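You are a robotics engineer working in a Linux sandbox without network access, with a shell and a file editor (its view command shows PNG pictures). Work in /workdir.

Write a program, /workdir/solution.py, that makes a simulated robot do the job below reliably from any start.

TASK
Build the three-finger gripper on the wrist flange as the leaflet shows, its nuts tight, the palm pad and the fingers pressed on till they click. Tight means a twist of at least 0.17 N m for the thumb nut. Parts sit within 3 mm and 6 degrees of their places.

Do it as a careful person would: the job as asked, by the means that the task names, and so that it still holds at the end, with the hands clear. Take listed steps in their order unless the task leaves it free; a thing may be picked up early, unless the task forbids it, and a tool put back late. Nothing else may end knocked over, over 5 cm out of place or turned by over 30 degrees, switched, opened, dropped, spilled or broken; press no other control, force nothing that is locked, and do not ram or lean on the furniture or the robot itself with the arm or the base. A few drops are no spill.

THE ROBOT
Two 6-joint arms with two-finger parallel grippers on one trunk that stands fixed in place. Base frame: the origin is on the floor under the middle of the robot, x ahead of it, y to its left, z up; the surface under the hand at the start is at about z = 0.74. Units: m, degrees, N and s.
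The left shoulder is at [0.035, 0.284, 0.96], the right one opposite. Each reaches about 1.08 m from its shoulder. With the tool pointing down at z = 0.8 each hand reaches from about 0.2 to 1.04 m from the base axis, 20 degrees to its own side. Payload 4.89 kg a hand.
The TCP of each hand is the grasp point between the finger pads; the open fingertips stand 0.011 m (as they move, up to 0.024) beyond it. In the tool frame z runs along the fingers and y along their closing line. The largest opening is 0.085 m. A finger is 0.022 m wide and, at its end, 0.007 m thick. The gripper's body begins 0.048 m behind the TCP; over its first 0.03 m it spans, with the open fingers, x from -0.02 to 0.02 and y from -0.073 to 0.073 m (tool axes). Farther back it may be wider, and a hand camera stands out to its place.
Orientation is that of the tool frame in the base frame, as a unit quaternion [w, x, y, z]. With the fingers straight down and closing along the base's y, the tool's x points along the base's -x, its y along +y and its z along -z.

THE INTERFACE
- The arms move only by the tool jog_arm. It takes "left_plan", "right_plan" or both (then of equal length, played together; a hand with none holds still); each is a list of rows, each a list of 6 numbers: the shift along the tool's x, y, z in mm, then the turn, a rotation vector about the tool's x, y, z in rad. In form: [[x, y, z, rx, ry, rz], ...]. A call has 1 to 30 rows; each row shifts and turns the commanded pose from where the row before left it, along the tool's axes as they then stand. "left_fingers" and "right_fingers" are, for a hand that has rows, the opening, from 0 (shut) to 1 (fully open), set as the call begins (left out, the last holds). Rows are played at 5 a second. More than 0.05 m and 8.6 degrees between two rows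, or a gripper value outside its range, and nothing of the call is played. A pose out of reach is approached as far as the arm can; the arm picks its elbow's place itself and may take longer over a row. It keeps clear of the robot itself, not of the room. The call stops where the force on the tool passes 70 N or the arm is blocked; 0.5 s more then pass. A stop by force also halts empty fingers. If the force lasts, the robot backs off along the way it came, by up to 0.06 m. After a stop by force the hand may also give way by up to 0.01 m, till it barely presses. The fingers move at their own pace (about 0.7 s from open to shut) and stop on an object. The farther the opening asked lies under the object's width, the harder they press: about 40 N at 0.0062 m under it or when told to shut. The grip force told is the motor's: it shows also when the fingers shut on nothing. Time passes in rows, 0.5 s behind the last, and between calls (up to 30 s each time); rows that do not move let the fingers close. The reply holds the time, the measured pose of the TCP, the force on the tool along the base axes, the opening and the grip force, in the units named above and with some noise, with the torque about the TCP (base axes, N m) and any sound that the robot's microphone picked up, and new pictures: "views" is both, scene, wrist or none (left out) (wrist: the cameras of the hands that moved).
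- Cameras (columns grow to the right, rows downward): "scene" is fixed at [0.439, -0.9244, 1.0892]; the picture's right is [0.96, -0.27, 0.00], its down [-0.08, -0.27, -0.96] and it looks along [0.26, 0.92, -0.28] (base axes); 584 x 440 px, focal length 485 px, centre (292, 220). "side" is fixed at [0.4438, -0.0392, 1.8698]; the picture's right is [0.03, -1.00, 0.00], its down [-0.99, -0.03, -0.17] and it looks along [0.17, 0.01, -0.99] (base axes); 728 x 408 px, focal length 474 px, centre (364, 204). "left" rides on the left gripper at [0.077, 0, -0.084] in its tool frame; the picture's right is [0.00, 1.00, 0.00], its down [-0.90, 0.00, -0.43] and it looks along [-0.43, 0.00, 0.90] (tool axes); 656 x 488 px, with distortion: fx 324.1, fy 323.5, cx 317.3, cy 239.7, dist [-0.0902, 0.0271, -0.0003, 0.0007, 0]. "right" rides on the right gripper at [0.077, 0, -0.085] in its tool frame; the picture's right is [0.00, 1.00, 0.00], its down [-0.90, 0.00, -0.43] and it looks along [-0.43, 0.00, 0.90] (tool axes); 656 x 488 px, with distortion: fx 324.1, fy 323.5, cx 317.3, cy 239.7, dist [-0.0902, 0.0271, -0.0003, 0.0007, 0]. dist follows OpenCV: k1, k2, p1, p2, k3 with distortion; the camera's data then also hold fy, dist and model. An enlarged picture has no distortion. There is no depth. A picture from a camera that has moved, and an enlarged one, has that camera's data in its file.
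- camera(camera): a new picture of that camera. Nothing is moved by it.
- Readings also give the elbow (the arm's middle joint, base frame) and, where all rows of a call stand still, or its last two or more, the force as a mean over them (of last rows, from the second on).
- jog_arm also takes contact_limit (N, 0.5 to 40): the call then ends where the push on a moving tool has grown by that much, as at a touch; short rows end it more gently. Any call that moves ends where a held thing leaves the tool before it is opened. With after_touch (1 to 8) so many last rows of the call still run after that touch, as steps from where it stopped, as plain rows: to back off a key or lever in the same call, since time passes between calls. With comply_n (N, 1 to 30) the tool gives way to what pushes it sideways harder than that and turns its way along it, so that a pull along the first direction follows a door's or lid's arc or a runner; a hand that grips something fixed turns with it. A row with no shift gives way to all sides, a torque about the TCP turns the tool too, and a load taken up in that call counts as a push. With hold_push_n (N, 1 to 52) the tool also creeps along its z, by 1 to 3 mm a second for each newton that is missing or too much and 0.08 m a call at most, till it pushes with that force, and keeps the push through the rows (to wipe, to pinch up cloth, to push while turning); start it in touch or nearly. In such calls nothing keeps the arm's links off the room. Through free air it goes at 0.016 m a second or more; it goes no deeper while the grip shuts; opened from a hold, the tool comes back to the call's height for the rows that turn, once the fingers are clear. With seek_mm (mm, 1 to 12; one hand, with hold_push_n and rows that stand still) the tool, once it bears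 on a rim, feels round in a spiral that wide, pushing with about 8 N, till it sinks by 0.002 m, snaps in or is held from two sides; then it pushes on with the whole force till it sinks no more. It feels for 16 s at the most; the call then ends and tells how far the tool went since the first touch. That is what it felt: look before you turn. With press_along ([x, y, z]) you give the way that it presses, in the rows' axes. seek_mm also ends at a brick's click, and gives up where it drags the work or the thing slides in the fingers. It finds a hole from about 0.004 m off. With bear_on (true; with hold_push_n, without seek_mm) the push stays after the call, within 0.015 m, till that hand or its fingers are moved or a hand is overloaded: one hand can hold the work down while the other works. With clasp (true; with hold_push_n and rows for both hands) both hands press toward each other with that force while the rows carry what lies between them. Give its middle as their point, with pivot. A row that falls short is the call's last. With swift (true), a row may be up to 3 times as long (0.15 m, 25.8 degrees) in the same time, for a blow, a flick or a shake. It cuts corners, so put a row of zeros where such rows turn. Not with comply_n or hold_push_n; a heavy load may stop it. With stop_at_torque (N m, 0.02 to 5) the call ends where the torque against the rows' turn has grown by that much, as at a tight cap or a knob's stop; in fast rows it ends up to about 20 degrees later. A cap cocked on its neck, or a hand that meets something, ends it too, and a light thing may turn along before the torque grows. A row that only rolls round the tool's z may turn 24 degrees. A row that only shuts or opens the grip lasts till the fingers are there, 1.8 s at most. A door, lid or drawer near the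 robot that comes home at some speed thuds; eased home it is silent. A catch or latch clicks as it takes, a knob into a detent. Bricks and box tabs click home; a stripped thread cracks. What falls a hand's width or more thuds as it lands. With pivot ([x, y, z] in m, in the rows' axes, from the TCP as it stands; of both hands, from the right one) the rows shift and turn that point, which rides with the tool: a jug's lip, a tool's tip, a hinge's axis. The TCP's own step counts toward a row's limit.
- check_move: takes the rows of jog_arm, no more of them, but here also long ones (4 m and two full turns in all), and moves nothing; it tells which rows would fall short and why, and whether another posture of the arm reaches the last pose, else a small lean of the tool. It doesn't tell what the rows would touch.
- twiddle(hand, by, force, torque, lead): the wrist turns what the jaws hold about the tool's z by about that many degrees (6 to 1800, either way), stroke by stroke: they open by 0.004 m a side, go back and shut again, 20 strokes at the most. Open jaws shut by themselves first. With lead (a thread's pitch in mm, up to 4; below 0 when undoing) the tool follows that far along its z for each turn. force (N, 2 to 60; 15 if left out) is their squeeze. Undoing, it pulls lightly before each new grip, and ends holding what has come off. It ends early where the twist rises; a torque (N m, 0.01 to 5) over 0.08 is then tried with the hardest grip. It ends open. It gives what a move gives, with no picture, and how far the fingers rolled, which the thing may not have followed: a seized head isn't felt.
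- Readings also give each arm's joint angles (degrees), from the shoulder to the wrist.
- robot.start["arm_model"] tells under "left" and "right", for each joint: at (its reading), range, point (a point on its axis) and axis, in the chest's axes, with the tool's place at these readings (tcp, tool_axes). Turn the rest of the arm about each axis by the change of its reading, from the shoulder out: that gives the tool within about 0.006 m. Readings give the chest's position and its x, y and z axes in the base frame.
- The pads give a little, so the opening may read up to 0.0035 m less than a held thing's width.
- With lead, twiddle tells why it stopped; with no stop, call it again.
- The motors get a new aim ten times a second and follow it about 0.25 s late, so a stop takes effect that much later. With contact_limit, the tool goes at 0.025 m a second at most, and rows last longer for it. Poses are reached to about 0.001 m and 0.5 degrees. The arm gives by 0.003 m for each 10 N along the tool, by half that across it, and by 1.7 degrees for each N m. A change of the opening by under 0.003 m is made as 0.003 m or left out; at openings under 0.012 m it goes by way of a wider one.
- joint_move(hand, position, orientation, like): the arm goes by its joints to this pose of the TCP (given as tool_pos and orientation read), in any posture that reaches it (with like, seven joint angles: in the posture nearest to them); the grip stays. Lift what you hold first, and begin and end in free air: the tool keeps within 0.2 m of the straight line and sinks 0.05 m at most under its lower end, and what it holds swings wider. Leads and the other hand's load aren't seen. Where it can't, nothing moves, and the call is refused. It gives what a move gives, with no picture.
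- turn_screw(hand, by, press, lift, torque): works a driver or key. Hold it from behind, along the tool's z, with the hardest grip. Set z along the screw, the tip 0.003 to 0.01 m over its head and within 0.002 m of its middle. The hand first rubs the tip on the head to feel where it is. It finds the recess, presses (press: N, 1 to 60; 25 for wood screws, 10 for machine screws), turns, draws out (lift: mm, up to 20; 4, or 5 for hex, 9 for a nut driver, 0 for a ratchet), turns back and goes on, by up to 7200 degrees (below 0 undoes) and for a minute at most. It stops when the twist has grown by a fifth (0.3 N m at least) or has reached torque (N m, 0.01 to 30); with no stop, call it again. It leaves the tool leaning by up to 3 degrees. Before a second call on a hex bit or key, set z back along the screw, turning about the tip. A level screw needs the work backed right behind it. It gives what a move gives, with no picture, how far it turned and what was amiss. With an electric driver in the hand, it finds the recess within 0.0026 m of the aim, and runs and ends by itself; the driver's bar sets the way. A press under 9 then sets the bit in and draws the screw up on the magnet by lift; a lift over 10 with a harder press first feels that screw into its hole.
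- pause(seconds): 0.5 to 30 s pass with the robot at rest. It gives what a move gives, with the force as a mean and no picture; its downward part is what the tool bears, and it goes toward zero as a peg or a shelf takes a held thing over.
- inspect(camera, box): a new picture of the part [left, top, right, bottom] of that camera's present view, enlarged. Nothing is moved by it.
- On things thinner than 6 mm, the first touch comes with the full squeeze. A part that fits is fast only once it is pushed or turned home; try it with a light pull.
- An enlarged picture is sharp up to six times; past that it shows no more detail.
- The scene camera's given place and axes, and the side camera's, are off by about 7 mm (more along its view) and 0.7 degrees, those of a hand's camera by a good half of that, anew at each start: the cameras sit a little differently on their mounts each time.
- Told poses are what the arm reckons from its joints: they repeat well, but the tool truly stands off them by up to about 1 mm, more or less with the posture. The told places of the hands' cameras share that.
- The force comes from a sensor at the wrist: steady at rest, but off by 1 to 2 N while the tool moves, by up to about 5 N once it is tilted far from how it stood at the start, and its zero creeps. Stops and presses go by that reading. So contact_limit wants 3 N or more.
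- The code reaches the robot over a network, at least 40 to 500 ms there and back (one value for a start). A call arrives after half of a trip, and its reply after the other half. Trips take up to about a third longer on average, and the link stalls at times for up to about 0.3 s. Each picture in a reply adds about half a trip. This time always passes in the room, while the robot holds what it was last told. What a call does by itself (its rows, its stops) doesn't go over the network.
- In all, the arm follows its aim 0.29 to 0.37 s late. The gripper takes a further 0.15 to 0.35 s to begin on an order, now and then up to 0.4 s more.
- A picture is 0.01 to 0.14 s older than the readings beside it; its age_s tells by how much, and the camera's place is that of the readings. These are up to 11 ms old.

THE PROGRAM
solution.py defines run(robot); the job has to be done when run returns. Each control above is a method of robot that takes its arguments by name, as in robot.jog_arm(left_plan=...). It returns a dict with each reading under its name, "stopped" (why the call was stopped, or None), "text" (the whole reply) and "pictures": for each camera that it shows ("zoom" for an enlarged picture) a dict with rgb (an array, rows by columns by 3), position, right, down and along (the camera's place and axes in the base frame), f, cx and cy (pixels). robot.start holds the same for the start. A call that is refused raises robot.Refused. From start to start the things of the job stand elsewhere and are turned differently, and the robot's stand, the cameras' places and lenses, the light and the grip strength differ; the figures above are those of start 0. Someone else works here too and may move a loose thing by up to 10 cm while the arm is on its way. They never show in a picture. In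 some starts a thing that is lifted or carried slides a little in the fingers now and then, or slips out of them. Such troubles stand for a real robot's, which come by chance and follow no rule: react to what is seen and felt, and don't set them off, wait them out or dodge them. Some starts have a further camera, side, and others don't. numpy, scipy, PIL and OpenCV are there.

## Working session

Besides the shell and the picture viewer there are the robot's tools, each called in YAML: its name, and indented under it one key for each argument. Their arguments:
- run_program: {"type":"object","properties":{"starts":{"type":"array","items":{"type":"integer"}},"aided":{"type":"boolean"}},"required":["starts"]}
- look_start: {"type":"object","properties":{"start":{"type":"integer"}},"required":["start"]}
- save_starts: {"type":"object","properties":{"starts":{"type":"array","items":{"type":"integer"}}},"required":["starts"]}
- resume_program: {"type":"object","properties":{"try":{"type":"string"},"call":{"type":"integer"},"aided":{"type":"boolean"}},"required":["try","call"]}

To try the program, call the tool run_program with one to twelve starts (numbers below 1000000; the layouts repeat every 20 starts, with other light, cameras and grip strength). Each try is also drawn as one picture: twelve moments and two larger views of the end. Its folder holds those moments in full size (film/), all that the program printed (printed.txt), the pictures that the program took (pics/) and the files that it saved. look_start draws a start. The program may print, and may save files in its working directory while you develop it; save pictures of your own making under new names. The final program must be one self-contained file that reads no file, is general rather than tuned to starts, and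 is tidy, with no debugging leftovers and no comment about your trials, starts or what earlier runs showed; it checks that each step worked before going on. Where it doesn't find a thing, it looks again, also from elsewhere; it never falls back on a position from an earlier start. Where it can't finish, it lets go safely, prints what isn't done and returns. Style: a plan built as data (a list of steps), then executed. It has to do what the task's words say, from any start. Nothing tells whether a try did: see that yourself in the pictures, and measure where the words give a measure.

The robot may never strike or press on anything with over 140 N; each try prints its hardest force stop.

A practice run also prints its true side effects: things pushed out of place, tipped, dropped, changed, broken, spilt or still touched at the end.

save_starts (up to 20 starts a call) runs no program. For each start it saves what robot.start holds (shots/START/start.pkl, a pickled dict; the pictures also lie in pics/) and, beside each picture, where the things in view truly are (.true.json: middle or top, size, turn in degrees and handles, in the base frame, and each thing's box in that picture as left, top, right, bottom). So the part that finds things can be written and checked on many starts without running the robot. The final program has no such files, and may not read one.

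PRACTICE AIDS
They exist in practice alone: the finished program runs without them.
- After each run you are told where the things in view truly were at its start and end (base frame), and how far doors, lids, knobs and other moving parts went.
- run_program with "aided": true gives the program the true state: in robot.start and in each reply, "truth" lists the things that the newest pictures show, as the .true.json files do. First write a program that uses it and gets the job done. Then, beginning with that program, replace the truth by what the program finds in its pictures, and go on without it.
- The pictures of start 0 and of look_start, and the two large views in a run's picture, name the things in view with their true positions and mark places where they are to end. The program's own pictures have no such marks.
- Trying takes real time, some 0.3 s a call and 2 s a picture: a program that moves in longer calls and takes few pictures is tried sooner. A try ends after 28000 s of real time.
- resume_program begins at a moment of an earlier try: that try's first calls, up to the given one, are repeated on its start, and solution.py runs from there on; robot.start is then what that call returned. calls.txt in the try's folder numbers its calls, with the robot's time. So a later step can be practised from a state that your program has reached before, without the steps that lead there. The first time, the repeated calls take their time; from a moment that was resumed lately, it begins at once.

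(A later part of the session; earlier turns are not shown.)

```bash
cd /workdir && cat src/d_arm.py src/e_bench.py
```

```text
# ----------------------------------------------------------------------------------------------------------- arms

STILL = [0.0] * 6
FULL_GAP = 0.085


def lean_and_turn(T):
    """A tool's orientation as a lean from the vertical (a rotation vector) and a turn about the vertical."""
    lean = swing(-Z, T[:3, 2])
    return lean, bearing(twist(np.r_[0, 0, 0, -lean])[:3, :3] @ T[:3, 1]) - 90


class Arm:
    """One arm: its readings, its kinematics, and its moves."""

    def __init__(self, robot, side):
        self.robot, self.side = robot, side
        self.sign = 1 if side == "left" else -1
        self.clicked = False                # whether a click has been heard during this arm's moves
        self.read(robot.start)
        self.aim = self.T                   # the commanded pose
        self.lens = robot.start["pictures"][side]
        self.camera = inv(self.T) @ camera_pose(self.lens)
        self.grey = np.zeros(2)             # the bench's redness and yellowness in this camera
        self.load = None                    # the thing in the jaws, with its pose in the tool frame
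        self.width = 0.0                    # how wide that thing is between the jaws
        model = robot.start["arm_model"][side]
        chest = pose(np.transpose(robot.start["chest axes"]), robot.start["chest position"])
        at = carry(chest, model["point"] + [model["tcp"]])
        across = chest[:3, :3] @ model["axis"][1]

        def span(i, j):
            return length(np.cross(at[j] - at[i], across))
        self.base, self.range = at[0], np.array(model["range"])[[0, 1, 3, 4, 5, 6]]
        self.upper, self.fore, self.link = span(1, 3), span(3, 4), span(5, 6) / math.sqrt(2)
        self.offset = (at[5] - at[0]) @ across
        self.hand = length(at[7] - at[6]) + self.link

    def read(self, reply):
        w, x, y, z = reply[self.side + "_orientation"]
        self.T = pose(Rotation.from_quat([x, y, z, w]).as_matrix(), reply[self.side + "_tool_pos"])
        self.gap = reply[self.side + "_finger_gap"]
        self.force = np.array(reply.get(self.side + "_mean force", reply[self.side + "_ft_force"]))  # dev
        self.clicked |= any(line.startswith("heard") and ("snap" in line or "click" in line)
                            for line in reply.get("text", "").splitlines())
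        self.joints = np.array(reply[self.side + "_joint angles"])[[0, 1, 3, 4, 5, 6]]
        self.reply = reply
        return reply

    def posture(self, T, spare=8):
        """The joint angles for a tool pose and balls (x, y, z, radius) round the wrist; None if it is out of reach."""
        z = T[:3, 2]
        wrist = T[:3, 3] - self.hand * z
        out = wrist - self.base
        if math.hypot(out[0], out[1]) < 0.25:
            return None
        pan = math.atan2(out[1], out[0]) - math.asin(self.offset / math.hypot(out[0], out[1]))
        ahead, across = np.array([math.cos(pan), math.sin(pan), 0]), np.array([-math.sin(pan), math.cos(pan), 0])
        link = unit(np.cross(z, across))
        u, v = (out - self.link * link) @ ahead, (out - self.link * link)[2]
        bend = (u * u + v * v - self.upper ** 2 - self.fore ** 2) / (2 * self.upper * self.fore)
        if abs(bend) >= 1:
            return None
        elbow = math.acos(bend)
        lift = math.atan2(u, v) - math.atan2(self.fore * math.sin(elbow), self.upper + self.fore * bend)
        roll = math.atan2(-T[:3, 0] @ np.cross(link, z), T[:3, 1] @ np.cross(link, z))
        q = np.degrees([-self.sign * pan, lift, elbow, lift + elbow + math.atan2(link[2], link @ ahead),
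                        math.acos(-self.sign * z @ across), self.sign * roll])
        if (q < self.range[:, 0] + spare).any() or (q > self.range[:, 1] - spare).any() or q[2] < 2 + 2 * spare:
            return None
        joint = wrist - self.link * link
        forearm = joint - self.offset * across
        balls = [(T[:3, 3] - 0.15 * z, 0.045), (wrist, 0.06), (wrist - 0.03 * z, 0.055), (joint, 0.06),
                 (joint - 0.03 * link, 0.055), (forearm, 0.06), (forearm - 0.3 * self.offset * across, 0.055)]
        return q, np.array([np.r_[p, r] for p, r in balls])

    def way(self, start, goal, step):
        """Poses from start to goal, turning the way round that the last joint allows."""
        (lean0, turn0), (lean1, turn1) = lean_and_turn(start), lean_and_turn(goal)
        turn = wrap(turn1 - turn0)
        ends = [self.posture(T, -3) for T in (start, goal)]
        if all(ends):
            change = ends[1][0] - ends[0][0]
            turn += 360 * round((self.sign * (change[5] - change[0]) - turn) / 360)
        swept = math.hypot(math.degrees(length(lean1 - lean0)), turn) * 1.1
        n = max(1, math.ceil(length(goal[:3, 3] - start[:3, 3]) / step), math.ceil(swept / 8))
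        return [twist(np.r_[(1 - s) * start[:3, 3] + s * goal[:3, 3], (1 - s) * lean0 + s * lean1])
                @ frame(rz=turn0 + s * turn) @ DOWN for s in np.arange(1, n + 1) / n]

    def ask(self, control, **arguments):
        try:
            return getattr(self.robot, control)(**arguments)
        except self.robot.Refused as refusal:
            raise Trouble(f"the robot refused {control}: {refusal}") from None

    def play(self, poses, gap=None, **options):
        """Plays a list of poses; tells whether they ran to their end."""
        if gap is not None:
            options[self.side + "_fingers"] = float(np.clip(gap / FULL_GAP, 0, 1))
        for i in range(0, len(poses), 30):
            batch, before = poses[i:i + 30], self.T
            rows = [(untwist(inv(a) @ b) * [1000, 1000, 1000, 1, 1, 1]).tolist() for a, b in zip([self.aim] + batch, batch)]
            stopped = self.read(self.ask("jog_arm", **{self.side + "_plan": rows}, **options))["stopped"]
            self.aim = self.T if stopped else batch[-1]
            if self.load and "left the tool" in str(stopped):
                self.read(self.ask("jog_arm", **{self.side + "_plan": [STILL] * 5, self.side + "_fingers": 0}))
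            if self.load and self.gap < self.width - 7.5 * MM:
                self.load, place = None, (self.T if stopped else before)[:3, 3]
                if self.gap > 3 * MM:       # the jaws have shut on something else, such as a stud
                    self.set_jaws(self.width + 6 * MM)
                    self.move(self.aim @ frame(-0.03 * Z), step=0.012)
                raise Dropped(place)
            if stopped:
                return False
        return True

    def set_jaws(self, gap):
        self.play([self.aim], gap)
        self.play([self.aim])

    def move(self, *goals, gap=None, step=0.04):
        """Goes through free air by way of the goals."""
        for _ in range(3):
            poses = []
            for goal in goals:
                poses += self.way(poses[-1] if poses else self.aim, goal, step)
            if not self.play(poses + [poses[-1]], gap):
                raise Trouble(f"the {self.side} arm was stopped")
            off, turn = apart(self.T, goals[-1])
            if off < 0.002 and turn < 1.2:
                return
            self.aim, goals = self.T, goals[-1:]
        raise Trouble(f"the {self.side} arm does not reach its pose")

    def feel(self, goal, back, distances, limit):
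        """Nears the goal by these distances (mm) till something pushes back this hard; tells whether the way was free."""
        poses = [shifted(goal, d * MM * back) for d in distances]
        free = self.play(self.way(self.aim, poses[0], 5 * MM) + poses[1:], contact_limit=limit)
        self.aim = self.T
        return free

    def push(self, force, seconds, **options):
        """Presses straight down for a while."""
        self.play([self.aim] * round(5 * seconds), hold_push_n=force, press_along=(-self.T[2, :3]).tolist(), **options)
        self.aim = self.T

    def twiddle(self, **options):
        self.read(self.ask("twiddle", hand=self.side, **options))
        self.aim = self.T
        return self.reply

    def meets_twist(self, torque):
        """Takes hold of what is between the jaws and turns it clockwise; tells whether it resists with this torque."""
        opening = self.gap
        if -self.sign * self.joints[5] > 110:
            self.move(self.aim @ frame(rz=-60))
        self.set_jaws(0)
        more = np.clip(torque - self.reply[self.side + "_ft_torque"][2], 0.05, torque + 0.05)
        self.play([self.aim @ frame(rz=turn) for turn in range(4, 44, 4)], stop_at_torque=float(more))
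        met = "torque grew" in str(self.reply["stopped"])
        self.set_jaws(opening)
        return met

    def look(self, points=None):
        """An enlarged picture of these points, or of all that the jaws leave in view."""
        height, width = self.lens["rgb"].shape[:2]
        box = np.array([0.2 * width, 0, 0.77 * width, 0.57 * height])
        if points is not None:
            local = carry(inv(self.T @ self.camera), points)
            xy = np.clip(local[:, :2] / np.maximum(local[:, 2:], 0.02), -1, 1)
            squeeze = 1 + self.lens.get("dist", [0])[0] * np.sum(xy * xy, 1, keepdims=True)
            uv = xy * squeeze * self.lens["f"] + [self.lens["cx"], self.lens["cy"]]
            half = np.array([width, height]) * np.clip(np.max((np.ptp(uv, axis=0) + 20) / [width, height]), 1 / 6, 1) / 2
            middle = np.clip((uv.min(0) + uv.max(0)) / 2, half, [width, height] - half)
            box = np.r_[middle - half, middle + half]
        reply = self.ask("inspect", camera=self.side, box=[int(round(v)) for v in box])
        return View(reply["pictures"]["zoom"], self)


# ---------------------------------------------------------------------------------------------------------- bench

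SIGHT = unit([-0.146, 0, 0.989])        # a line of sight, in the tool frame, that passes well clear of the jaws
SURVEY = [(0.44, 0.36), (0.44, 0.12), (0.66, 0.12), (0.86, 0.12), (0.88, 0.36), (0.66, 0.36)]
CALIBRATION = [(0, 0, 0, 0.34), (0, 0, 24, 0.25), (75, 22, 0, 0.25), (140, 0, 0, 0.24), (0, 0, -20, 0.26),
               (-75, -22, 0, 0.25), (-140, 0, 12, 0.24)]        # the hand's turn, its two tilts, and its distance
ROUNDS = [(0, 0, 12, 0.33), (110, 18, -10, 0.31), (-110, -18, -10, 0.31)]       # standpoints round the flange, likewise
SEARCH_ORDER = ["guide", "cover", "cam", "slider", "servo", "finger", "pad", "nut", "sleeve"]
LYING = (4, 4, 1.5, 4, 4, 6)            # how far a loose thing may be off its last pose, in mm and degrees
FLAT = (4, 4, 0.05, 0.05, 0.05, 3)
CARRY = 35 * MM                         # how high a load is carried over the bare bench
CELL = 5 * MM
MAP = np.stack(np.meshgrid(np.arange(0.2, 1.3, CELL), np.arange(-0.8, 0.8, CELL), [BENCH], indexing="ij"), -1)[:, :, 0]
JAWS = [0, 1, 6, 7]                     # which of the hand's boxes are the fingertips


def cell_of(points):
    """The indices of the map's cells under the points."""
    cells = np.round((points - MAP[0, 0])[..., :2] / CELL).astype(np.int32)
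    return tuple(np.moveaxis(np.clip(cells, 0, np.subtract(MAP.shape[:2], 1)), -1, 0))


def around(thing, margin):
    """Points that span the thing and a margin."""
    return (carry(thing.T, thing.shape.corners[::3])[:, None] + margin * np.r_[np.eye(3), -np.eye(3)]).reshape(-1, 3)


def box_gaps(points, middles, halves):
    """How far each box stays from the points, up to 20 mm."""
    points = points[((points > (middles - halves).min(0) - 0.02) & (points < (middles + halves).max(0) + 0.02)).all(1)]
    outside = np.maximum(abs(points[:, None] - middles) - halves, 0)
    return np.sqrt(np.einsum("ijk,ijk->ij", outside, outside).min(0, initial=0.02 ** 2))


def room_for(arm, T, gap, points, load=None, spare=8):
    """How far the fingertips, and the rest with the load, stay from the points and the bench; below 0 out of reach."""
    posture = arm.posture(T, spare)
    if posture is None or arm.sign * T[1, 3] < -0.22:
        return -1, -1
    middles, halves = hand_boxes(round(gap / MM))
    points = points[abs(points[:, :2] - T[:2, 3]).max(1) < 0.4]
    gaps = np.minimum(box_gaps(carry(inv(T), points), middles, halves),
                      T[2, 3] + middles @ T[2, :3] - halves @ abs(T[2, :3]) - BENCH)
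    if load is not None:
        at, shape = T @ load.T, load.shape
        sides = box_gaps(carry(inv(at), points), shape.middle[None], np.ptp(shape.corners, axis=0)[None] / 2)
        gaps = np.r_[gaps, sides, carry(at, shape.corners)[:, 2].min() - BENCH]
    balls = posture[1]
    lowest = (balls[:, 2] - balls[:, 3]).min()
    tall = points[points[:, 2] > lowest - 0.02]
    wrist = (np.linalg.norm(tall[:, None] - balls[:, :3], axis=2) - balls[:, 3]).min(initial=lowest - BENCH)
    return gaps[JAWS].min(), min(np.delete(gaps, JAWS).min(), wrist)


class Bench:
    """What stands where, and the means to look at it and to get about in it."""

    def __init__(self, robot, needed):
        self.arms = [Arm(robot, "right"), Arm(robot, "left")]
        self.busy = None                    # the arm that worked last
        self.failed = []                    # arms and tool poses with which a pick went wrong
        self.needed = needed                # how many of each kind are not yet built in
        self.fixtures, self.built, self.loose = [], [], []
        self.clutter = np.zeros((0, 3))     # points that stand for all that is on the bench and has no model
        self.top = self.charted = None      # the map's cells that are surely on the bench; the same with a wide rim
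        self.first_views = []               # the bench as it was at first
        self.surveyed = False

    @property
    def things(self):
        return self.fixtures + self.built + self.loose

    def obstacles(self, but=None):
        return np.concatenate([self.clutter] + [t.cloud() for t in self.things if t is not but])

    def others(self, thing):
        return [t for t in self.things if t is not thing]

    def off_axis(self, points):
        """How far the nearest of the points is from the flange's axis."""
        return np.linalg.norm((points - self.built[0].T[:3, 3]).reshape(-1, 3)[:, :2], axis=1).min()

    def rise(self, thing):
        """How far the thing has to be lifted to come clear of the built parts round it."""
        points = np.concatenate([t.cloud() for t in self.built])
        near = np.linalg.norm((points - thing.middle)[:, :2], axis=1) < thing.shape.radius
        return max(0.03, points[near, 2].max(initial=0) + 0.012 - thing.cloud()[:, 2].min())

    # Getting about

    def route(self, arm, start, goal, gap):
        """Poses to pass on the way to the goal that keep the hand and its load clear; None if there are none."""
        points = self.obstacles()

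        def room(T):
            return min(room_for(arm, T, gap, points, arm.load, 4))

        def roomy(T, share):
            wanted = min(r + 0.15 * length(T[:3, 3] - end[:3, 3]) - MM for end, r in ends)
            return room(T) >= share * np.clip(wanted, 0, 15 * MM)

        def clear(a, b, share=1):
            return all(roomy(T, share) for T in arm.way(a, b, 0.02 * share))

        def raised(T, z, pull):
            return shifted(T, max(z - T[2, 3], 0) * Z + pull * unit((arm.base - T[:3, 3]) * [1, 1, 0]))

        def lowest(T):
            sink = carry(T @ arm.load.T, arm.load.shape.corners)[:, 2].min() - BENCH - CARRY
            return next((T[2, 3] + z for z in np.arange(0, 0.2, 8 * MM) - sink if roomy(shifted(T, z * Z), 1)), 2.0)
        ends = [(T, room(T)) for T in (start, goal)]
        if arm.load:        # a load stays low, so that it has no long way to fall
            line = [start] + arm.way(start, goal, 0.02)
            least, k = maximum_filter([start[2, 3], *map(lowest, line[1:-1]), goal[2, 3]], 3), np.arange(len(line))
            stops = [shifted(T, (np.max(least - 0.02 * abs(k - i)) - T[2, 3]) * Z) for i, T in enumerate(line)] + [goal]
            if all(clear(a, b, 0.55) for a, b in zip([start] + stops, stops)):
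                return stops
        if clear(start, goal):
            return [goal]
        for z, pull in sorted(itertools.product(BENCH + np.arange(0.07, 0.32, 0.03), (0, 0.06, 0.14)), key=sum):
            ups = [next((W for W in (raised(T, z, 0), raised(T, z, pull)) if room(W) > 0 and clear(T, W)), None)
                   for T in (start, goal)]
            if all(W is not None for W in ups):
                stops = [ups[0], raised(start, z, pull), raised(goal, z, pull), ups[1]]
                if all(map(clear, stops, stops[1:])):
                    return stops + [goal]

    def travel(self, arm, goal, gap=None):
        """Takes the hand to the goal through free air, with the other arm out of the way."""
        for other in self.arms:
            if other is not arm and apart(other.T, self.parking(other))[0] > 0.01:
                self.go(other, self.parking(other))
        self.busy = arm
        self.go(arm, goal, gap)

    def go(self, arm, goal, gap=None):
        stops = self.route(arm, arm.aim, goal, max(arm.gap, gap or 0))
        if stops is None:
            raise Trouble(f"the {arm.side} hand has no clear way")
        arm.move(*stops, gap=gap, step=0.03 if arm.load else 0.04)

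    def back_off(self, arm):
        """Draws the hand straight out of a tight place, and lets go of what holds it back."""
        for _ in range(5):
            if not 0 <= min(room_for(arm, arm.T, arm.gap, self.obstacles(), arm.load, 0)) < 3 * MM:
                break
            if not arm.feel(arm.T, Z if arm.load else -arm.T[:3, 2], (4, 8, 12, 16, 20), 15):
                arm.load = None
                arm.set_jaws(arm.gap + 8 * MM)

    @staticmethod
    def parking(arm):
        return frame((0.45, 0.5 * arm.sign, BENCH + 0.34)) @ DOWN

    # Looking

    def look_from(self, arm, target, distance, turns=(0,), tilt=(0, 0)):
        """Aims the hand's camera at the target; tells whether there was a pose to do it from."""
        points, outward = self.obstacles(), frame(rz=bearing(target - arm.base))
        for lean, turn in itertools.product(range(0, 41, 8), turns):
            T = outward @ frame(ry=-lean) @ inv(outward) @ frame(rx=tilt[0], ry=tilt[1]) @ frame(rz=turn) @ DOWN
            sight = T[:3, :3] @ SIGHT
            T[:3, 3] = target + sight * distance / sight[2] - T[:3, :3] @ arm.camera[:3, 3]
            if min(room_for(arm, T, arm.gap, points)) > 15 * MM and self.route(arm, arm.aim, T, arm.gap):
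                self.travel(arm, T)
                return True
        return False

    def arms_for(self, place):
        """The arms, first the one that has the shorter way to this place."""
        return sorted(self.arms, key=lambda arm: length(arm.T[:3, 3] - place) - 0.5 * arm.sign * place[1])

    def sweep(self, shift=(0, 0)):
        """Views of the whole bench."""
        views = []
        for arm in sorted(self.arms, key=lambda arm: -apart(arm.T, self.parking(arm))[0]):
            for x, y in SURVEY:
                if self.look_from(arm, np.array([x + shift[0], arm.sign * (y + shift[1]), BENCH]), 0.39):
                    views.append(arm.look())
        return views

    def survey(self):
        """Finds the flange, calibrates both cameras on it, and maps the bench."""
        views = []
        for shift in ((0, 0), (0.08, -0.12), (-0.08, 0.12)):
            views += self.sweep(shift)
            for arm in self.arms:
                tints = np.concatenate([tints_of(v.image[::8, ::8]).reshape(-1, 3) for v in views if v.arm is arm])
                arm.grey = np.median(tints[tints[:, 2] > math.log(60), :2], 0)
            flanges = [t for arm in self.arms for t in find([v for v in views if v.arm is arm], "flange", 1, [])]
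            self.built = sorted((t for t in flanges if t.score > 0.45), key=lambda t: -t.score)[:1]
            if self.built:
                break
        else:
            raise GiveUp("the wrist flange is nowhere to be seen")
        self.first_views = views[:2 * len(SURVEY)]
        for arm in sorted(self.arms, key=lambda arm: -apart(arm.T, self.parking(arm))[0]):
            flange = self.built[0]
            close = [arm.look(carry(flange.T, flange.shape.corners)) for turn, *tilt, distance in CALIBRATION
                     if self.look_from(arm, carry(flange.T, 20 * MM * Z), distance, (turn, turn / 2), tilt)]
            self.built = [calibrate(arm, close, flange)]
            views += close[:1]
        self.fixtures = [refitted(views, Thing("rack", level(t.T, BENCH)), FLAT, 4 * MM)
                         for t in find(views, "rack", 1, self.things)[:1] if t.score > 0.42]
        self.chart(views)
        self.take_stock(views)
        self.search()
        self.surveyed = True

    def take_stock(self, views, fallen=False, floors=(BENCH,)):
        """Looks again at the loose things that the views don't bear out, and looks in them for all that are missing."""
        for thing in list(self.loose):
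            seen = rated(views, refitted(views, thing, LYING, 3 * MM, self.things, most=300), self.others(thing))
            if seen.shown and seen.score < 0.42:
                print("   doubts", thing.kind, thing.middle.round(3), seen.score)  # dev
                self.loose.remove(thing)
                self.confirm(thing)
        doubtful = []
        for view in views:
            view.scope = view.scope & self.charted[cell_of(view.ground())]
        for kind, missing in self.missing().items():
            found = find(views, kind, missing, self.things, fallen, floors)
            print("   found", kind, [(t.middle.round(3).tolist(), round(float(t.score), 2)) for t in found[:missing + 2]])  # dev
            if fallen: keep(views, self, kind)  # dev
            sure = [t for t in found if t.score > 0.7 and not fallen and sum(t.score > 0.62 for t in found) <= missing]
            doubtful += [t for t in found[:missing + 2] if t not in sure]
            for thing in sure:
                self.note(thing)
        for thing in sorted(doubtful, key=lambda t: -t.score):
            if thing.kind in self.missing() and not any(overlap(thing, t) for t in self.things):
                self.confirm(thing, 0.72 if fallen else 0.58)

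    def confirm(self, thing, least=0.58):
        """Takes a close look at what may be a part; where the bench was not bare before, it has to score this much."""
        for arm in self.arms_for(thing.middle):
            if self.look_from(arm, thing.middle, 0.23, (0, 60, -60, 120, -120)):
                seen = self.sight(arm.look(around(thing, 30 * MM)), thing)
                if seen and self.charted[cell_of(seen.middle)]:
                    if seen.score > least or self.top[cell_of(seen.middle)] and not self.clutter_at(seen, -5 * MM).any():
                        self.note(seen)
                return

    def sight(self, view, thing):
        """The loose thing as a close view shows it, or None if it is not there."""
        others, guesses, rests, found = self.others(thing), [thing], RESTS[thing.kind], []
        view.discount(others)
        for widely in (False, True):
            if widely:
                floor = max(BENCH, thing.cloud()[:, 2].min())
                places = [p for p, _ in likely_places([view], thing.kind, others, range(len(rests)), {BENCH, floor})[:2]]
                guesses = [t for place in [np.r_[thing.middle[:2], floor], *places]
                           for t in likely_poses(view, thing.kind, place, rests, 4)]
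            free = max((examined(view, t, LYING, others) for t in guesses), key=lambda t: t.merit)
            free = examined(view, free, LYING, others, reach=MM)
            floor = floor_under(free, others)
            flat = examined(view, laid_flat(free, floor), (4, 4, 0.05, 0.03, 0.03, 6), others, reach=1.5 * MM)
            alike = abs(flat.middle - free.middle)[2] < 5 * MM and angle(flat.T[2, :3], free.T[2, :3]) < 5
            best = flat if flat.score > free.score - 0.12 * (alike or free.cloud()[:, 2].min() < BENCH - 1.5 * MM) else free
            print(f"   sight {thing.kind} {free.score:.2f} flat {flat.score:.2f} moved", six(inv(thing.T) @ best.T), "free-flat", six(inv(flat.T) @ free.T))  # dev
            debug(view, [best], others, "sight")  # dev
            found.append(best)
            if best.score > 0.62:
                break
        return max((t for t in found if t.score > 0.5), key=lambda t: t.score, default=None)

    def clutter_at(self, thing, margin):
        return np.linalg.norm((self.clutter - thing.middle)[:, :2], axis=1) < thing.shape.radius + margin

    def note(self, thing):
        """Takes the thing for a loose part; clutter charted at its place was the thing itself."""
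        self.loose.append(thing)
        if not self.surveyed or self.clutter_at(thing, -5 * MM).any():
            self.clutter = self.clutter[~self.clutter_at(thing, 20 * MM)]

    def missing(self):
        counts = {kind: n - sum(t.kind == kind for t in self.loose) for kind, n in self.needed.items()}
        return {kind: counts[kind] for kind in SEARCH_ORDER if counts.get(kind, 0) > 0}

    def search(self, place=None):
        """Looks for what is missing: for changes near the place, on the flange, for any changes, then all over afresh."""
        stages = [self.search_flange, partial(self.search_changes, self.first_views),
                  partial(self.search_bench, (0.04, 0.05)), partial(self.search_bench, (-0.05, -0.07))]
        if place is not None:
            near = sorted(self.first_views, key=lambda v: length(v.pixels(np.r_[place[:2], BENCH]) - v.size / 2))[:3]
            stages.insert(int(self.off_axis(place) < 0.06), partial(self.search_changes, near))
        for stage in stages:
            if self.missing():
                print("   searching", self.missing(), getattr(stage, "func", stage).__name__, place, "cpu", round(time.process_time()))  # dev
                stage()

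    def search_changes(self, earlier_views):
        views = []
        for earlier in sorted(earlier_views, key=lambda v: (v.arm is not self.busy, v.arm.side)):
            if self.route(earlier.arm, earlier.arm.aim, earlier.tool, earlier.arm.gap):
                self.travel(earlier.arm, earlier.tool)
                views.append(earlier.arm.look())
                views[-1].keep_to_changes(earlier)
        self.take_stock(views, True)

    def search_flange(self):
        flange, views = self.built[0], []
        arm = self.arms_for(flange.middle)[0]
        for turn, *tilt, distance in ROUNDS:
            if self.look_from(arm, flange.middle, distance, (turn, turn / 2), tilt):
                views.append(arm.look())
                views[-1].keep_to(carry(flange.T, np.r_[circle(130, 0), circle(100, 110)] * MM))
        self.take_stock(views, True, BENCH + np.arange(0, 0.09, 0.014))

    def search_bench(self, shift):
        self.take_stock(self.sweep(shift), True)

    def chart(self, views):
        """Marks the bare bench, finds the leaflet's stand, and takes whatever else is on the bench for clutter."""
        bare, pale = np.zeros((2, *MAP.shape[:2]), bool)
        for view in views:
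            red, yellow, light = np.moveaxis(tints_of(view.image) - view.grey, 2, 0)
            plain = (abs(red) < 0.1) & (abs(yellow) < 0.11) & (light > -0.5) & (light < 0.3)
            plain &= cv2.blur(np.linalg.norm(view.field(), axis=2), (5, 5)) < 0.2
            masks = sample(np.dstack([plain, (light > 0.2) & (abs(red) < 0.25)]).astype(np.float32), view.pixels(MAP))
            bare |= (masks[..., 0] > 0.9) & view.covers(MAP)
            pale |= (masks[..., 1] > 0.5) & view.covers(MAP)
        patches = label(binary_opening(bare, iterations=2))[0]
        bare &= binary_dilation(patches == np.bincount(patches[patches > 0]).argmax(), iterations=3)
        top = cv2.fillConvexPoly(np.zeros(bare.shape, np.uint8), cv2.convexHull(np.argwhere(bare)[:, ::-1]), 1) > 0
        covered = top & ~bare & ~binary_dilation(self.footprints(self.things), iterations=2)
        patches, count = label(binary_opening(binary_closing(covered, iterations=2), iterations=5))
        if count:
            self.find_leaflet(views, MAP[patches == np.bincount(patches[pale], minlength=2)[1:].argmax() + 1])
        covered &= ~binary_dilation(self.footprints(self.fixtures), iterations=4)
        heights = np.minimum(3 * CELL * distance_transform_edt(covered), 0.1)
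        self.clutter = np.concatenate([(MAP + z * Z)[::2, ::2][heights[::2, ::2] > z] for z in np.arange(0.016, 0.1, 0.012)])
        self.top, self.charted = binary_erosion(top, iterations=3), binary_dilation(top, iterations=8)

    def find_leaflet(self, views, patch):
        """Fits the leaflet's stand to the near edge of the patch of bench that it covers."""
        rows = np.unique(patch[:, 1])
        if len(rows) * CELL > 0.3:
            front = np.array([patch[patch[:, 1] == y, 0].min() for y in rows])
            slope, x = siegelslopes(front, rows)
            y = np.mean(rows[abs(front - x - slope * rows) < 0.015][[0, -1]])
            guess = Thing("leaflet", frame((x + slope * y, y, BENCH), rz=-math.degrees(math.atan(slope))))
            self.fixtures.append(refitted(views, guess, (10, 20, 0.1, 0.1, 0.1, 3), 10 * MM))

    @staticmethod
    def footprints(things):
        mask = np.zeros(MAP.shape[:2], np.uint8)
        for thing in things:
            cells = np.column_stack(cell_of(carry(thing.T, thing.shape.corners))[::-1]).astype(np.int32)
            cv2.fillConvexPoly(mask, cv2.convexHull(cells), 1)
        return mask > 0
```

```bash
cd /workdir && cat src/f_grips.py src/h_plan.py; cat dev/harness.py dev/inject.py
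```

```text
# ---------------------------------------------------------------------------------------------------------- grips

@dataclass
class Hold:
    """Two faces to take a thing by: the point between them, the jaws' turns, the width, and how far the tips pass it."""
    point: tuple
    turns: tuple
    width: float
    past: float
    builds: tuple = ()      # the tool's tilts at which the thing can be built in from this hold
    skew: float = 0
    aside: float = 0        # how far off the pads' middle the point lies, for a grip with their corners
    cost: float = 0


@dataclass(eq=False)
class Grip:
    T: np.ndarray           # the tool's pose in the thing's frame
    width: float
    builds: bool
    cost: float


ROUND, ACROSS, ALONG = tuple(range(0, 360, 15)), (0, 180), (90, 270)
HOLDS = {
    "servo": [Hold((1, 0, 20), ACROSS, 28, 8, (0,)), Hold((12, 0, 14), ACROSS, 28, 5), Hold((12, 0, 14), ALONG, 46, 5)],
    "sleeve": [Hold((0, 0, 18), ROUND, 18, 7, (0,)), Hold((0, 0, 14), ROUND[::3], 18, 5)],
    "guide": [Hold((*carry(frame(rz=a), (49, 0, 0))[:2], 17), (a + side,), 32, 9, (0,), cost=0.5 * (side == 0))
              for a in (0, 120, 240) for side in ACROSS],
    "cam": [Hold((0, 0, 12.5), ROUND, 21.9, 5, (0,))],
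    "slider": [Hold((0, 0, 17), ALONG, 14, 4, (0, 15, -15)), Hold((0, 0, 17), ACROSS, 16, 3.3, (0,), cost=0.3),
               Hold((-3, 0, 6), ALONG, 38, 4), Hold((-3, 0, 7), ACROSS, 20, 4)],
    "cover": [Hold((0, 0, 14), ROUND, 20, 6.5, (0,))],
    "nut": [Hold((0, 0, 12.5), ROUND, 23.8, 7, (0,)), Hold((0, 0, 10), ROUND, 23.8, 0.8, aside=2.7, cost=2)],
    "pad": [Hold((0, 0, 8), ROUND, 31, 4.5, (0,)), Hold((0, 0, 8), ROUND, 31, 2, aside=6, cost=1.5)],
    "finger": [Hold((3, 0, 58), ACROSS, 17.9, 11, (0,)), Hold((3, 0, 30), ACROSS, 17.9, 5, cost=0.5),
               Hold((0.4, 0, 11), ALONG, 21, 0, skew=3.5),
               Hold((0.4, 0, 8), ALONG, 21, 6, skew=2), Hold((4, 0, 32), ALONG, 20, 6, skew=8, cost=1)],
}
STAND_OFF = 55 * MM
MOST_TILT = 56


@lru_cache(maxsize=None)
def grips_of(kind):
    """All grips on such a thing in which the hand touches it with the pads alone."""
    shape, grips = SHAPES[kind], []
    points = np.concatenate([shape.cloud(), shape.points[::2]])
    for hold in HOLDS[kind]:
        middles, halves = hand_boxes(round(hold.width + 3))
        offsets = [(hold.aside, 0), (-hold.aside, 0)] if hold.aside else [(0, 0), (0, 2.5), (0, 5)]
        for turn, tilt, (aside, shy) in itertools.product(hold.turns, range(-180, 180, 15), offsets):
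            T = (frame(np.multiply(hold.point, MM), ry=hold.skew) @ frame(rz=turn) @ frame(ry=tilt) @ DOWN
                 @ frame((aside * MM, 0, (hold.past - shy) * MM - fingertip(hold.width * MM))))
            if abs(tilt) < MOST_TILT or len(RESTS[kind]) > 1:
                if box_gaps(carry(inv(T), points), middles, halves).min() > 0.25 * MM:
                    grips.append(Grip(T, hold.width * MM, tilt in hold.builds, hold.cost + 0.06 * shy ** 2))
    return grips


def tilt_of(T):
    return angle(T[:3, 2], -Z)


def handling(arm, tool, width, ways, points, least=1.2 * MM):
    """The cost of having the jaws round this width here and leaving along the ways, and the opening to use."""
    if arm.posture(tool) is None:
        return math.inf, None
    rel = points - tool[:3, 3]
    points = points[np.linalg.norm(rel[:, :2], axis=1) < 0.1 + 1.3 * (points[:, 2] - BENCH)]
    for play in (10 * MM, 6 * MM):
        at = tool @ frame((fingertip(width) - fingertip(width + play)) * Z)
        tips, body = room_for(arm, at, width + play, points)
        for way, share in itertools.product(ways, (1, 0.6, 0.3)):
            if min(tips, body) > 0:
                tips, body = np.minimum((tips, body), room_for(arm, shifted(at, share * way), width + play, points))
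        if tips > least and body > 2 * least:
            joints = arm.posture(at)[0]
            return (2 * max(0, 1 - tips / (5 * MM)) ** 2 + 3 * max(0, 1 - body / (12 * MM)) ** 2 + (play < 8 * MM)
                    + 0.5 * (joints[5] / 150) ** 4 + 2 * max(0, 1 - joints[2] / 45, joints[2] / 15 - 9.7)), width + play
    return math.inf, None


@dataclass
class Move:
    """One pick and place."""
    thing: Thing
    arm: Arm
    grip: Grip
    opening: float
    target: np.ndarray
    builds: bool


class Planner:
    """Plans how a loose thing gets to one of its seats, by way of free spots on the bench where that is needed."""

    def __init__(self, bench, thing, seats=(), entry=0.0):
        self.bench, self.thing, self.seats, self.entry = bench, thing, seats, entry
        self.points = bench.obstacles(but=thing)
        self.costs = {}
        self.effort = 0

    def cost(self, arm, tool, width, rise):
        key = (arm.side, width, rise, *np.round(tool[:3].ravel() * 2000).astype(int))
        if key not in self.costs:
            self.costs[key] = handling(arm, tool, width, [-STAND_OFF * tool[:3, 2], rise * Z], self.points)
        return self.costs[key]

    def moves(self, start, targets, builds):
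        """The moves from this pose to one of the targets, the best first."""
        queue, rise, ups = [], self.bench.rise(Thing(self.thing.kind, start)), np.array(targets)[:, 2, :3]
        self.effort += 1
        for grip in grips_of(self.thing.kind):
            pick = start @ grip.T
            if (grip.builds or not builds) and tilt_of(pick) < MOST_TILT:
                tilts = np.degrees(np.arccos(np.clip(-ups @ grip.T[:3, 2], -1, 1)))
                for arm, k in itertools.product(self.bench.arms, np.flatnonzero(tilts < MOST_TILT)):
                    cost = (grip.cost + (tilt_of(pick) / 45) ** 2 + (tilts[k] / (20 if builds else 45)) ** 2
                            - 2 * arm.sign * pick[1, 3] + 0.3 * (arm is not self.bench.busy))
                    queue.append((cost, len(queue), arm, grip, targets[k], None))
        heapq.heapify(queue)
        while queue:
            cost, n, arm, grip, target, opening = heapq.heappop(queue)
            if opening:
                yield Move(self.thing, arm, grip, opening, target, builds)
                continue
            taking, opening = self.cost(arm, start @ grip.T, grip.width, rise)
            failures = sum(a is arm and np.less(apart(T, start @ grip.T), (0.02, 20)).all() for a, T in self.bench.failed)
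            if opening and failures < 2:
                putting, fits = self.cost(arm, target @ grip.T, grip.width, self.entry + 0.015 if builds else 0.03)
                if fits:
                    heapq.heappush(queue, (cost + taking + putting + failures, n, arm, grip, target, opening))

    @cached_property
    def spots(self):
        """Roomy places on the bench, the handiest first."""
        bench = self.bench
        taken = bench.footprints(bench.others(self.thing))
        taken[cell_of(bench.clutter)] = True
        room, radius = distance_transform_edt(~taken) * CELL, self.thing.shape.radius
        cost = (-12 * np.minimum(room - radius, 0.07) + 2 * np.maximum(abs(np.linalg.norm(MAP[..., :2], axis=2) - 0.62), 0.1)
                + 0.7 * np.linalg.norm(MAP - self.thing.middle, axis=2))
        cost[(room < radius + 0.012) | (distance_transform_edt(bench.top) * CELL < radius + 0.02)
             | (np.linalg.norm(MAP - bench.built[0].middle, axis=2) < 0.13 + radius)] = math.inf
        spots = []
        while len(spots) < 4 and cost.min() < math.inf:
            spots.append(MAP[np.unravel_index(cost.argmin(), cost.shape)])
            cost[np.linalg.norm(MAP - spots[-1], axis=2) < 0.08] = math.inf
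        return spots

    def lays(self, rests):
        """For each of the rests and each spot, the thing's poses there at all turns."""
        return ([frame(spot, rz=turn) @ rest for turn in range(0, 360, 30)] for rest in rests for spot in self.spots)

    def stagings(self, start, last):
        """Moves to a free spot, first those that leave the thing the most upright; the last leaves it fit to build in."""
        kind = self.thing.kind
        rests = [rest for rest in sorted(RESTS[kind], key=lambda rest: -rest[2, 2])
                 if not last or any(g.builds and tilt_of(rest @ g.T) < MOST_TILT for g in grips_of(kind))]
        for targets in self.lays(rests):
            tried = []
            for move in self.moves(start, targets, False):
                if not any(move.target is target for target in tried):
                    tried.append(move.target)
                    yield move
                if len(tried) == 3:
                    break

    def first_move(self, start, stops):
        """The first move of a way to a seat with so many stops on the bench; None if there is none."""
        if stops == 0:
            return next(self.moves(start, self.seats, True), None)
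        for move in itertools.islice(self.stagings(start, stops == 1), 24):
            if self.effort > 400:
                break
            if self.first_move(move.target, stops - 1):
                return move

    def onward(self, stops):
        self.effort = 0
        return self.first_move(self.thing.T, stops)

    def aside(self):
        """A move that just takes the thing to a free spot; None if there is none."""
        return next(self.stagings(self.thing.T, False), None)

    def resting_place(self, arm):
        """A free spot's pose for the thing that this arm holds; None if it can't be set down."""
        def cost(target):
            tool = target @ inv(arm.load.T)
            return self.cost(arm, tool, arm.width, 0.03)[0] + (tilt_of(tool) / 45) ** 2 + apart(tool, arm.T)[1] / 400
        targets = [T for turns in self.lays(RESTS[self.thing.kind]) for T in turns if tilt_of(T @ inv(arm.load.T)) < 60]
        return min((T for T in targets if cost(T) < math.inf), key=cost, default=None)


# ----------------------------------------------------------------------------------------------------------- plan

def round_the_axis(radius, z, first):
    return [(radius * math.cos(math.radians(a)), radius * math.sin(math.radians(a)), z, a) for a in range(first, 360, 120)]


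PLAN = [
    Step("servo", "flange", [(0, 0, 20, 0)], entry=7.7),
    *3 * [Step("sleeve", "flange", round_the_axis(STUD_CIRCLE, 20.2, 60), entry=67.7)],
    Step("guide", "flange", [(0, 0, 48.6, 0)], entry=39.3),
    Step("cam", "servo", [(0, 0, 34.4, 0)], entry=8.8),
    *3 * [Step("slider", "guide", round_the_axis(41, 11.7, 0), entry=12.7)],
    Step("cover", "flange", [(0, 0, 73.3, 0)], entry=19.3),
    *3 * [Step("nut", "flange", round_the_axis(STUD_CIRCLE, 78.7, 60), entry=9.3, fastening="screw", proud=8.2)],
    Step("pad", "cover", [(0, 0, 12.4, 0)], entry=8.2, fastening="press", proud=3.5),
    *3 * [Step("finger", "slider", [(0, 0, 19.8, 0)], entry=12.3, fastening="press", proud=5)],
]


def run(robot):
    builder, undone = Builder(robot, PLAN), list(PLAN)
    try:
        builder.bench.survey()
        while undone:
            builder.do(undone[0])
            undone.pop(0)
    except (GiveUp, Trouble) as why:
        print(f"Stopped: {why}. Not built in: {', '.join(step.kind for step in undone)}.")
    builder.finish()
    for flaw in builder.flaws:
        print(f"Not done: {flaw}.")
    if not undone and not builder.flaws:
        print("The gripper is built.")


_N = [0]
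def debug(view, things, others, tag):
    im = view.rgb.copy()
    for u in view.pixels(view.edges_of(things, [t for t in others if t not in things], 1500)[0]):
        cv2.circle(im, (int(round(u[0] * 16)), int(round(u[1] * 16))), 10, (0, 255, 0), -1, cv2.LINE_AA, 4)
    _N[0] += 1
    name = f"d{_N[0]:03d}_{tag}_{things[-1].kind}"
    cv2.putText(im, name, (3, 16), 0, .55, (255, 255, 0), 1, cv2.LINE_AA)
    cv2.imwrite(name + ".jpg", im[..., ::-1], [1, 92])
    import pickle
    pickle.dump(dict(rgb=view.rgb, f=view.f, centre=view.centre, tool=view.tool, camera=view.arm.camera, side=view.arm.side, gap=view.arm.gap, grey=view.arm.grey,
                     things=[(t.kind, t.T) for t in things], others=[(t.kind, t.T) for t in others]), open(name + ".pkl", "wb"))

def six(T): return " ".join(f"{v:.1f}" for v in untwist(T) * [1e3, 1e3, 1e3, 57.3, 57.3, 57.3])
def keep(views, bench, kind):
    import pickle
    _N[0] += 1
    pickle.dump(dict(views=[dict(jpg=cv2.imencode(".png", v.rgb)[1], f=v.f, centre=v.centre, tool=v.tool, camera=v.arm.camera, side=v.arm.side, grey=v.arm.grey, gap=v.arm.gap) for v in views],
                     things=[[(t.kind, t.T) for t in L] for L in (bench.fixtures, bench.built, bench.loose)]), open(f"s{_N[0]:03d}_{kind}.pkl", "wb"))
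    print(f"   kept s{_N[0]:03d}")
def extra(r):
    return " | ".join(l for l in r["text"].split("\n") if l and not l.startswith(("left", "right", "clock", "chest")))[:400]

RESUME = None
_run = run
def run(robot):
    import builtins, traceback, time
    log = open("log.txt", "w"); calls = [0]; P = builtins.print
    def pr(*a, **k):
        P(f"[{calls[0]}]", *a, file=log, flush=True)
        if a and not str(a[0]).startswith((" ", "+")) and "builds=" not in str(a[0]): P(*a)
    globals()["print"] = pr
    np.set_printoptions(suppress=True, linewidth=200)
    class R:
        start = robot.start
        def __getattr__(s, k):
            f = getattr(robot, k)
            if k == "Refused" or not callable(f): return f
            def g(**kw):
                calls[0] += 1
                return f(**kw)
            return g
    t = time.time()
    import pickle, base64, zlib
    do = Builder.do
    def T3(L): return [(t.kind, t.T, t.score) for t in L]
    def saving(s, step):
        b = s.bench
        if sum(t.kind == step.kind for t in b.built) >= sum(p.kind == step.kind for p in PLAN): return
        if RESUME and skip[0] > 0: skip[0] -= 1; return
        pickle.dump(dict(calls=calls[0], start={k: v for k, v in start.items() if k != "pictures"}, lens={a.side: {**a.lens, "rgb": a.lens["rgb"] * 0} for a in b.arms},
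                         arms=[(a.camera, a.grey, a.aim) for a in b.arms], needed=dict(b.needed), clutter=b.clutter, top=b.top,
                         things=[T3(b.fixtures), T3(b.built), T3(b.loose)]), open(f"ck{calls[0]}.pkl", "wb"))
        do(s, step)
    Builder.do = saving
    start = robot.start; skip = [0]
    if RESUME:
        st = pickle.loads(zlib.decompress(base64.b64decode(RESUME))); calls[0] = st["calls"]
        start = R.start = {**st["start"], **robot.start, "pictures": st["lens"]}
        def survey(b):
            for a, (a.camera, a.grey, aim) in zip(b.arms, st["arms"]): a.aim = aim if apart(aim, a.T)[0] < 0.002 and apart(aim, a.T)[1] < 1 else a.T
            b.needed.clear(); b.needed.update(st["needed"]); b.clutter, b.top = st["clutter"], st["top"]; b.charted = binary_dilation(b.top, iterations=11); b.surveyed = True
            b.fixtures, b.built, b.loose = ([Thing(*x) for x in L] for L in st["things"])
            kinds = [t.kind for t in b.built]
            skip[0] = sum(n for k, n in Counter(kinds[1:]).items() if n < sum(p.kind == k for p in PLAN))
        Bench.survey = survey
    try:
        _run(R())
    except Exception:
        pr(traceback.format_exc()[-700:])
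    pr(f"real {time.time() - t:.0f} s cpu {time.process_time():.0f} rss {__import__('resource').getrusage(0).ru_maxrss // 1024}")


# practice only: lets held things go on purpose, to exercise the recovery
import random
_P, _RNG, _DUE, _DONE = 0.3, None, [None], Counter()
_play, _take = Arm.play, Builder.take
def take(self, move):
    global _RNG
    _RNG = _RNG or random.Random(int(move.arm.lens["f"] * 1e4) + int(move.thing.middle[0] * 1e3))
    _DUE[0] = None
    if _RNG.random() < _P and _DONE[move.thing.kind] < 2:
        _DUE[0] = [_RNG.choices([0, 1, 2], [0.15, 0.7, 0.15])[0], _RNG.random()]
    return _take(self, move)
def play(self, poses, gap=None, **options):
    if self.load and _DUE[0] and gap is None and len(poses) > 1 and "hold_push_n" not in options:
        if _DUE[0][0] == 0:
            k = int(_DUE[0][1] * (len(poses) - 1)); _DUE[0] = None; _DONE[self.load.kind] += 1
            if k: _play(self, poses[:k], **options)
            load, self.load = self.load, None
            print("   INJECT", load.kind, "row", k, "of", len(poses), np.round(self.T[:3, 3], 3))
            _play(self, poses[k:k + 3], self.gap + 5 * MM)
            self.load = load
            return _play(self, [self.aim] * 5, 0) and False
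        _DUE[0][0] -= 1
    return _play(self, poses, gap, **options)
Arm.play, Builder.take = play, take
```

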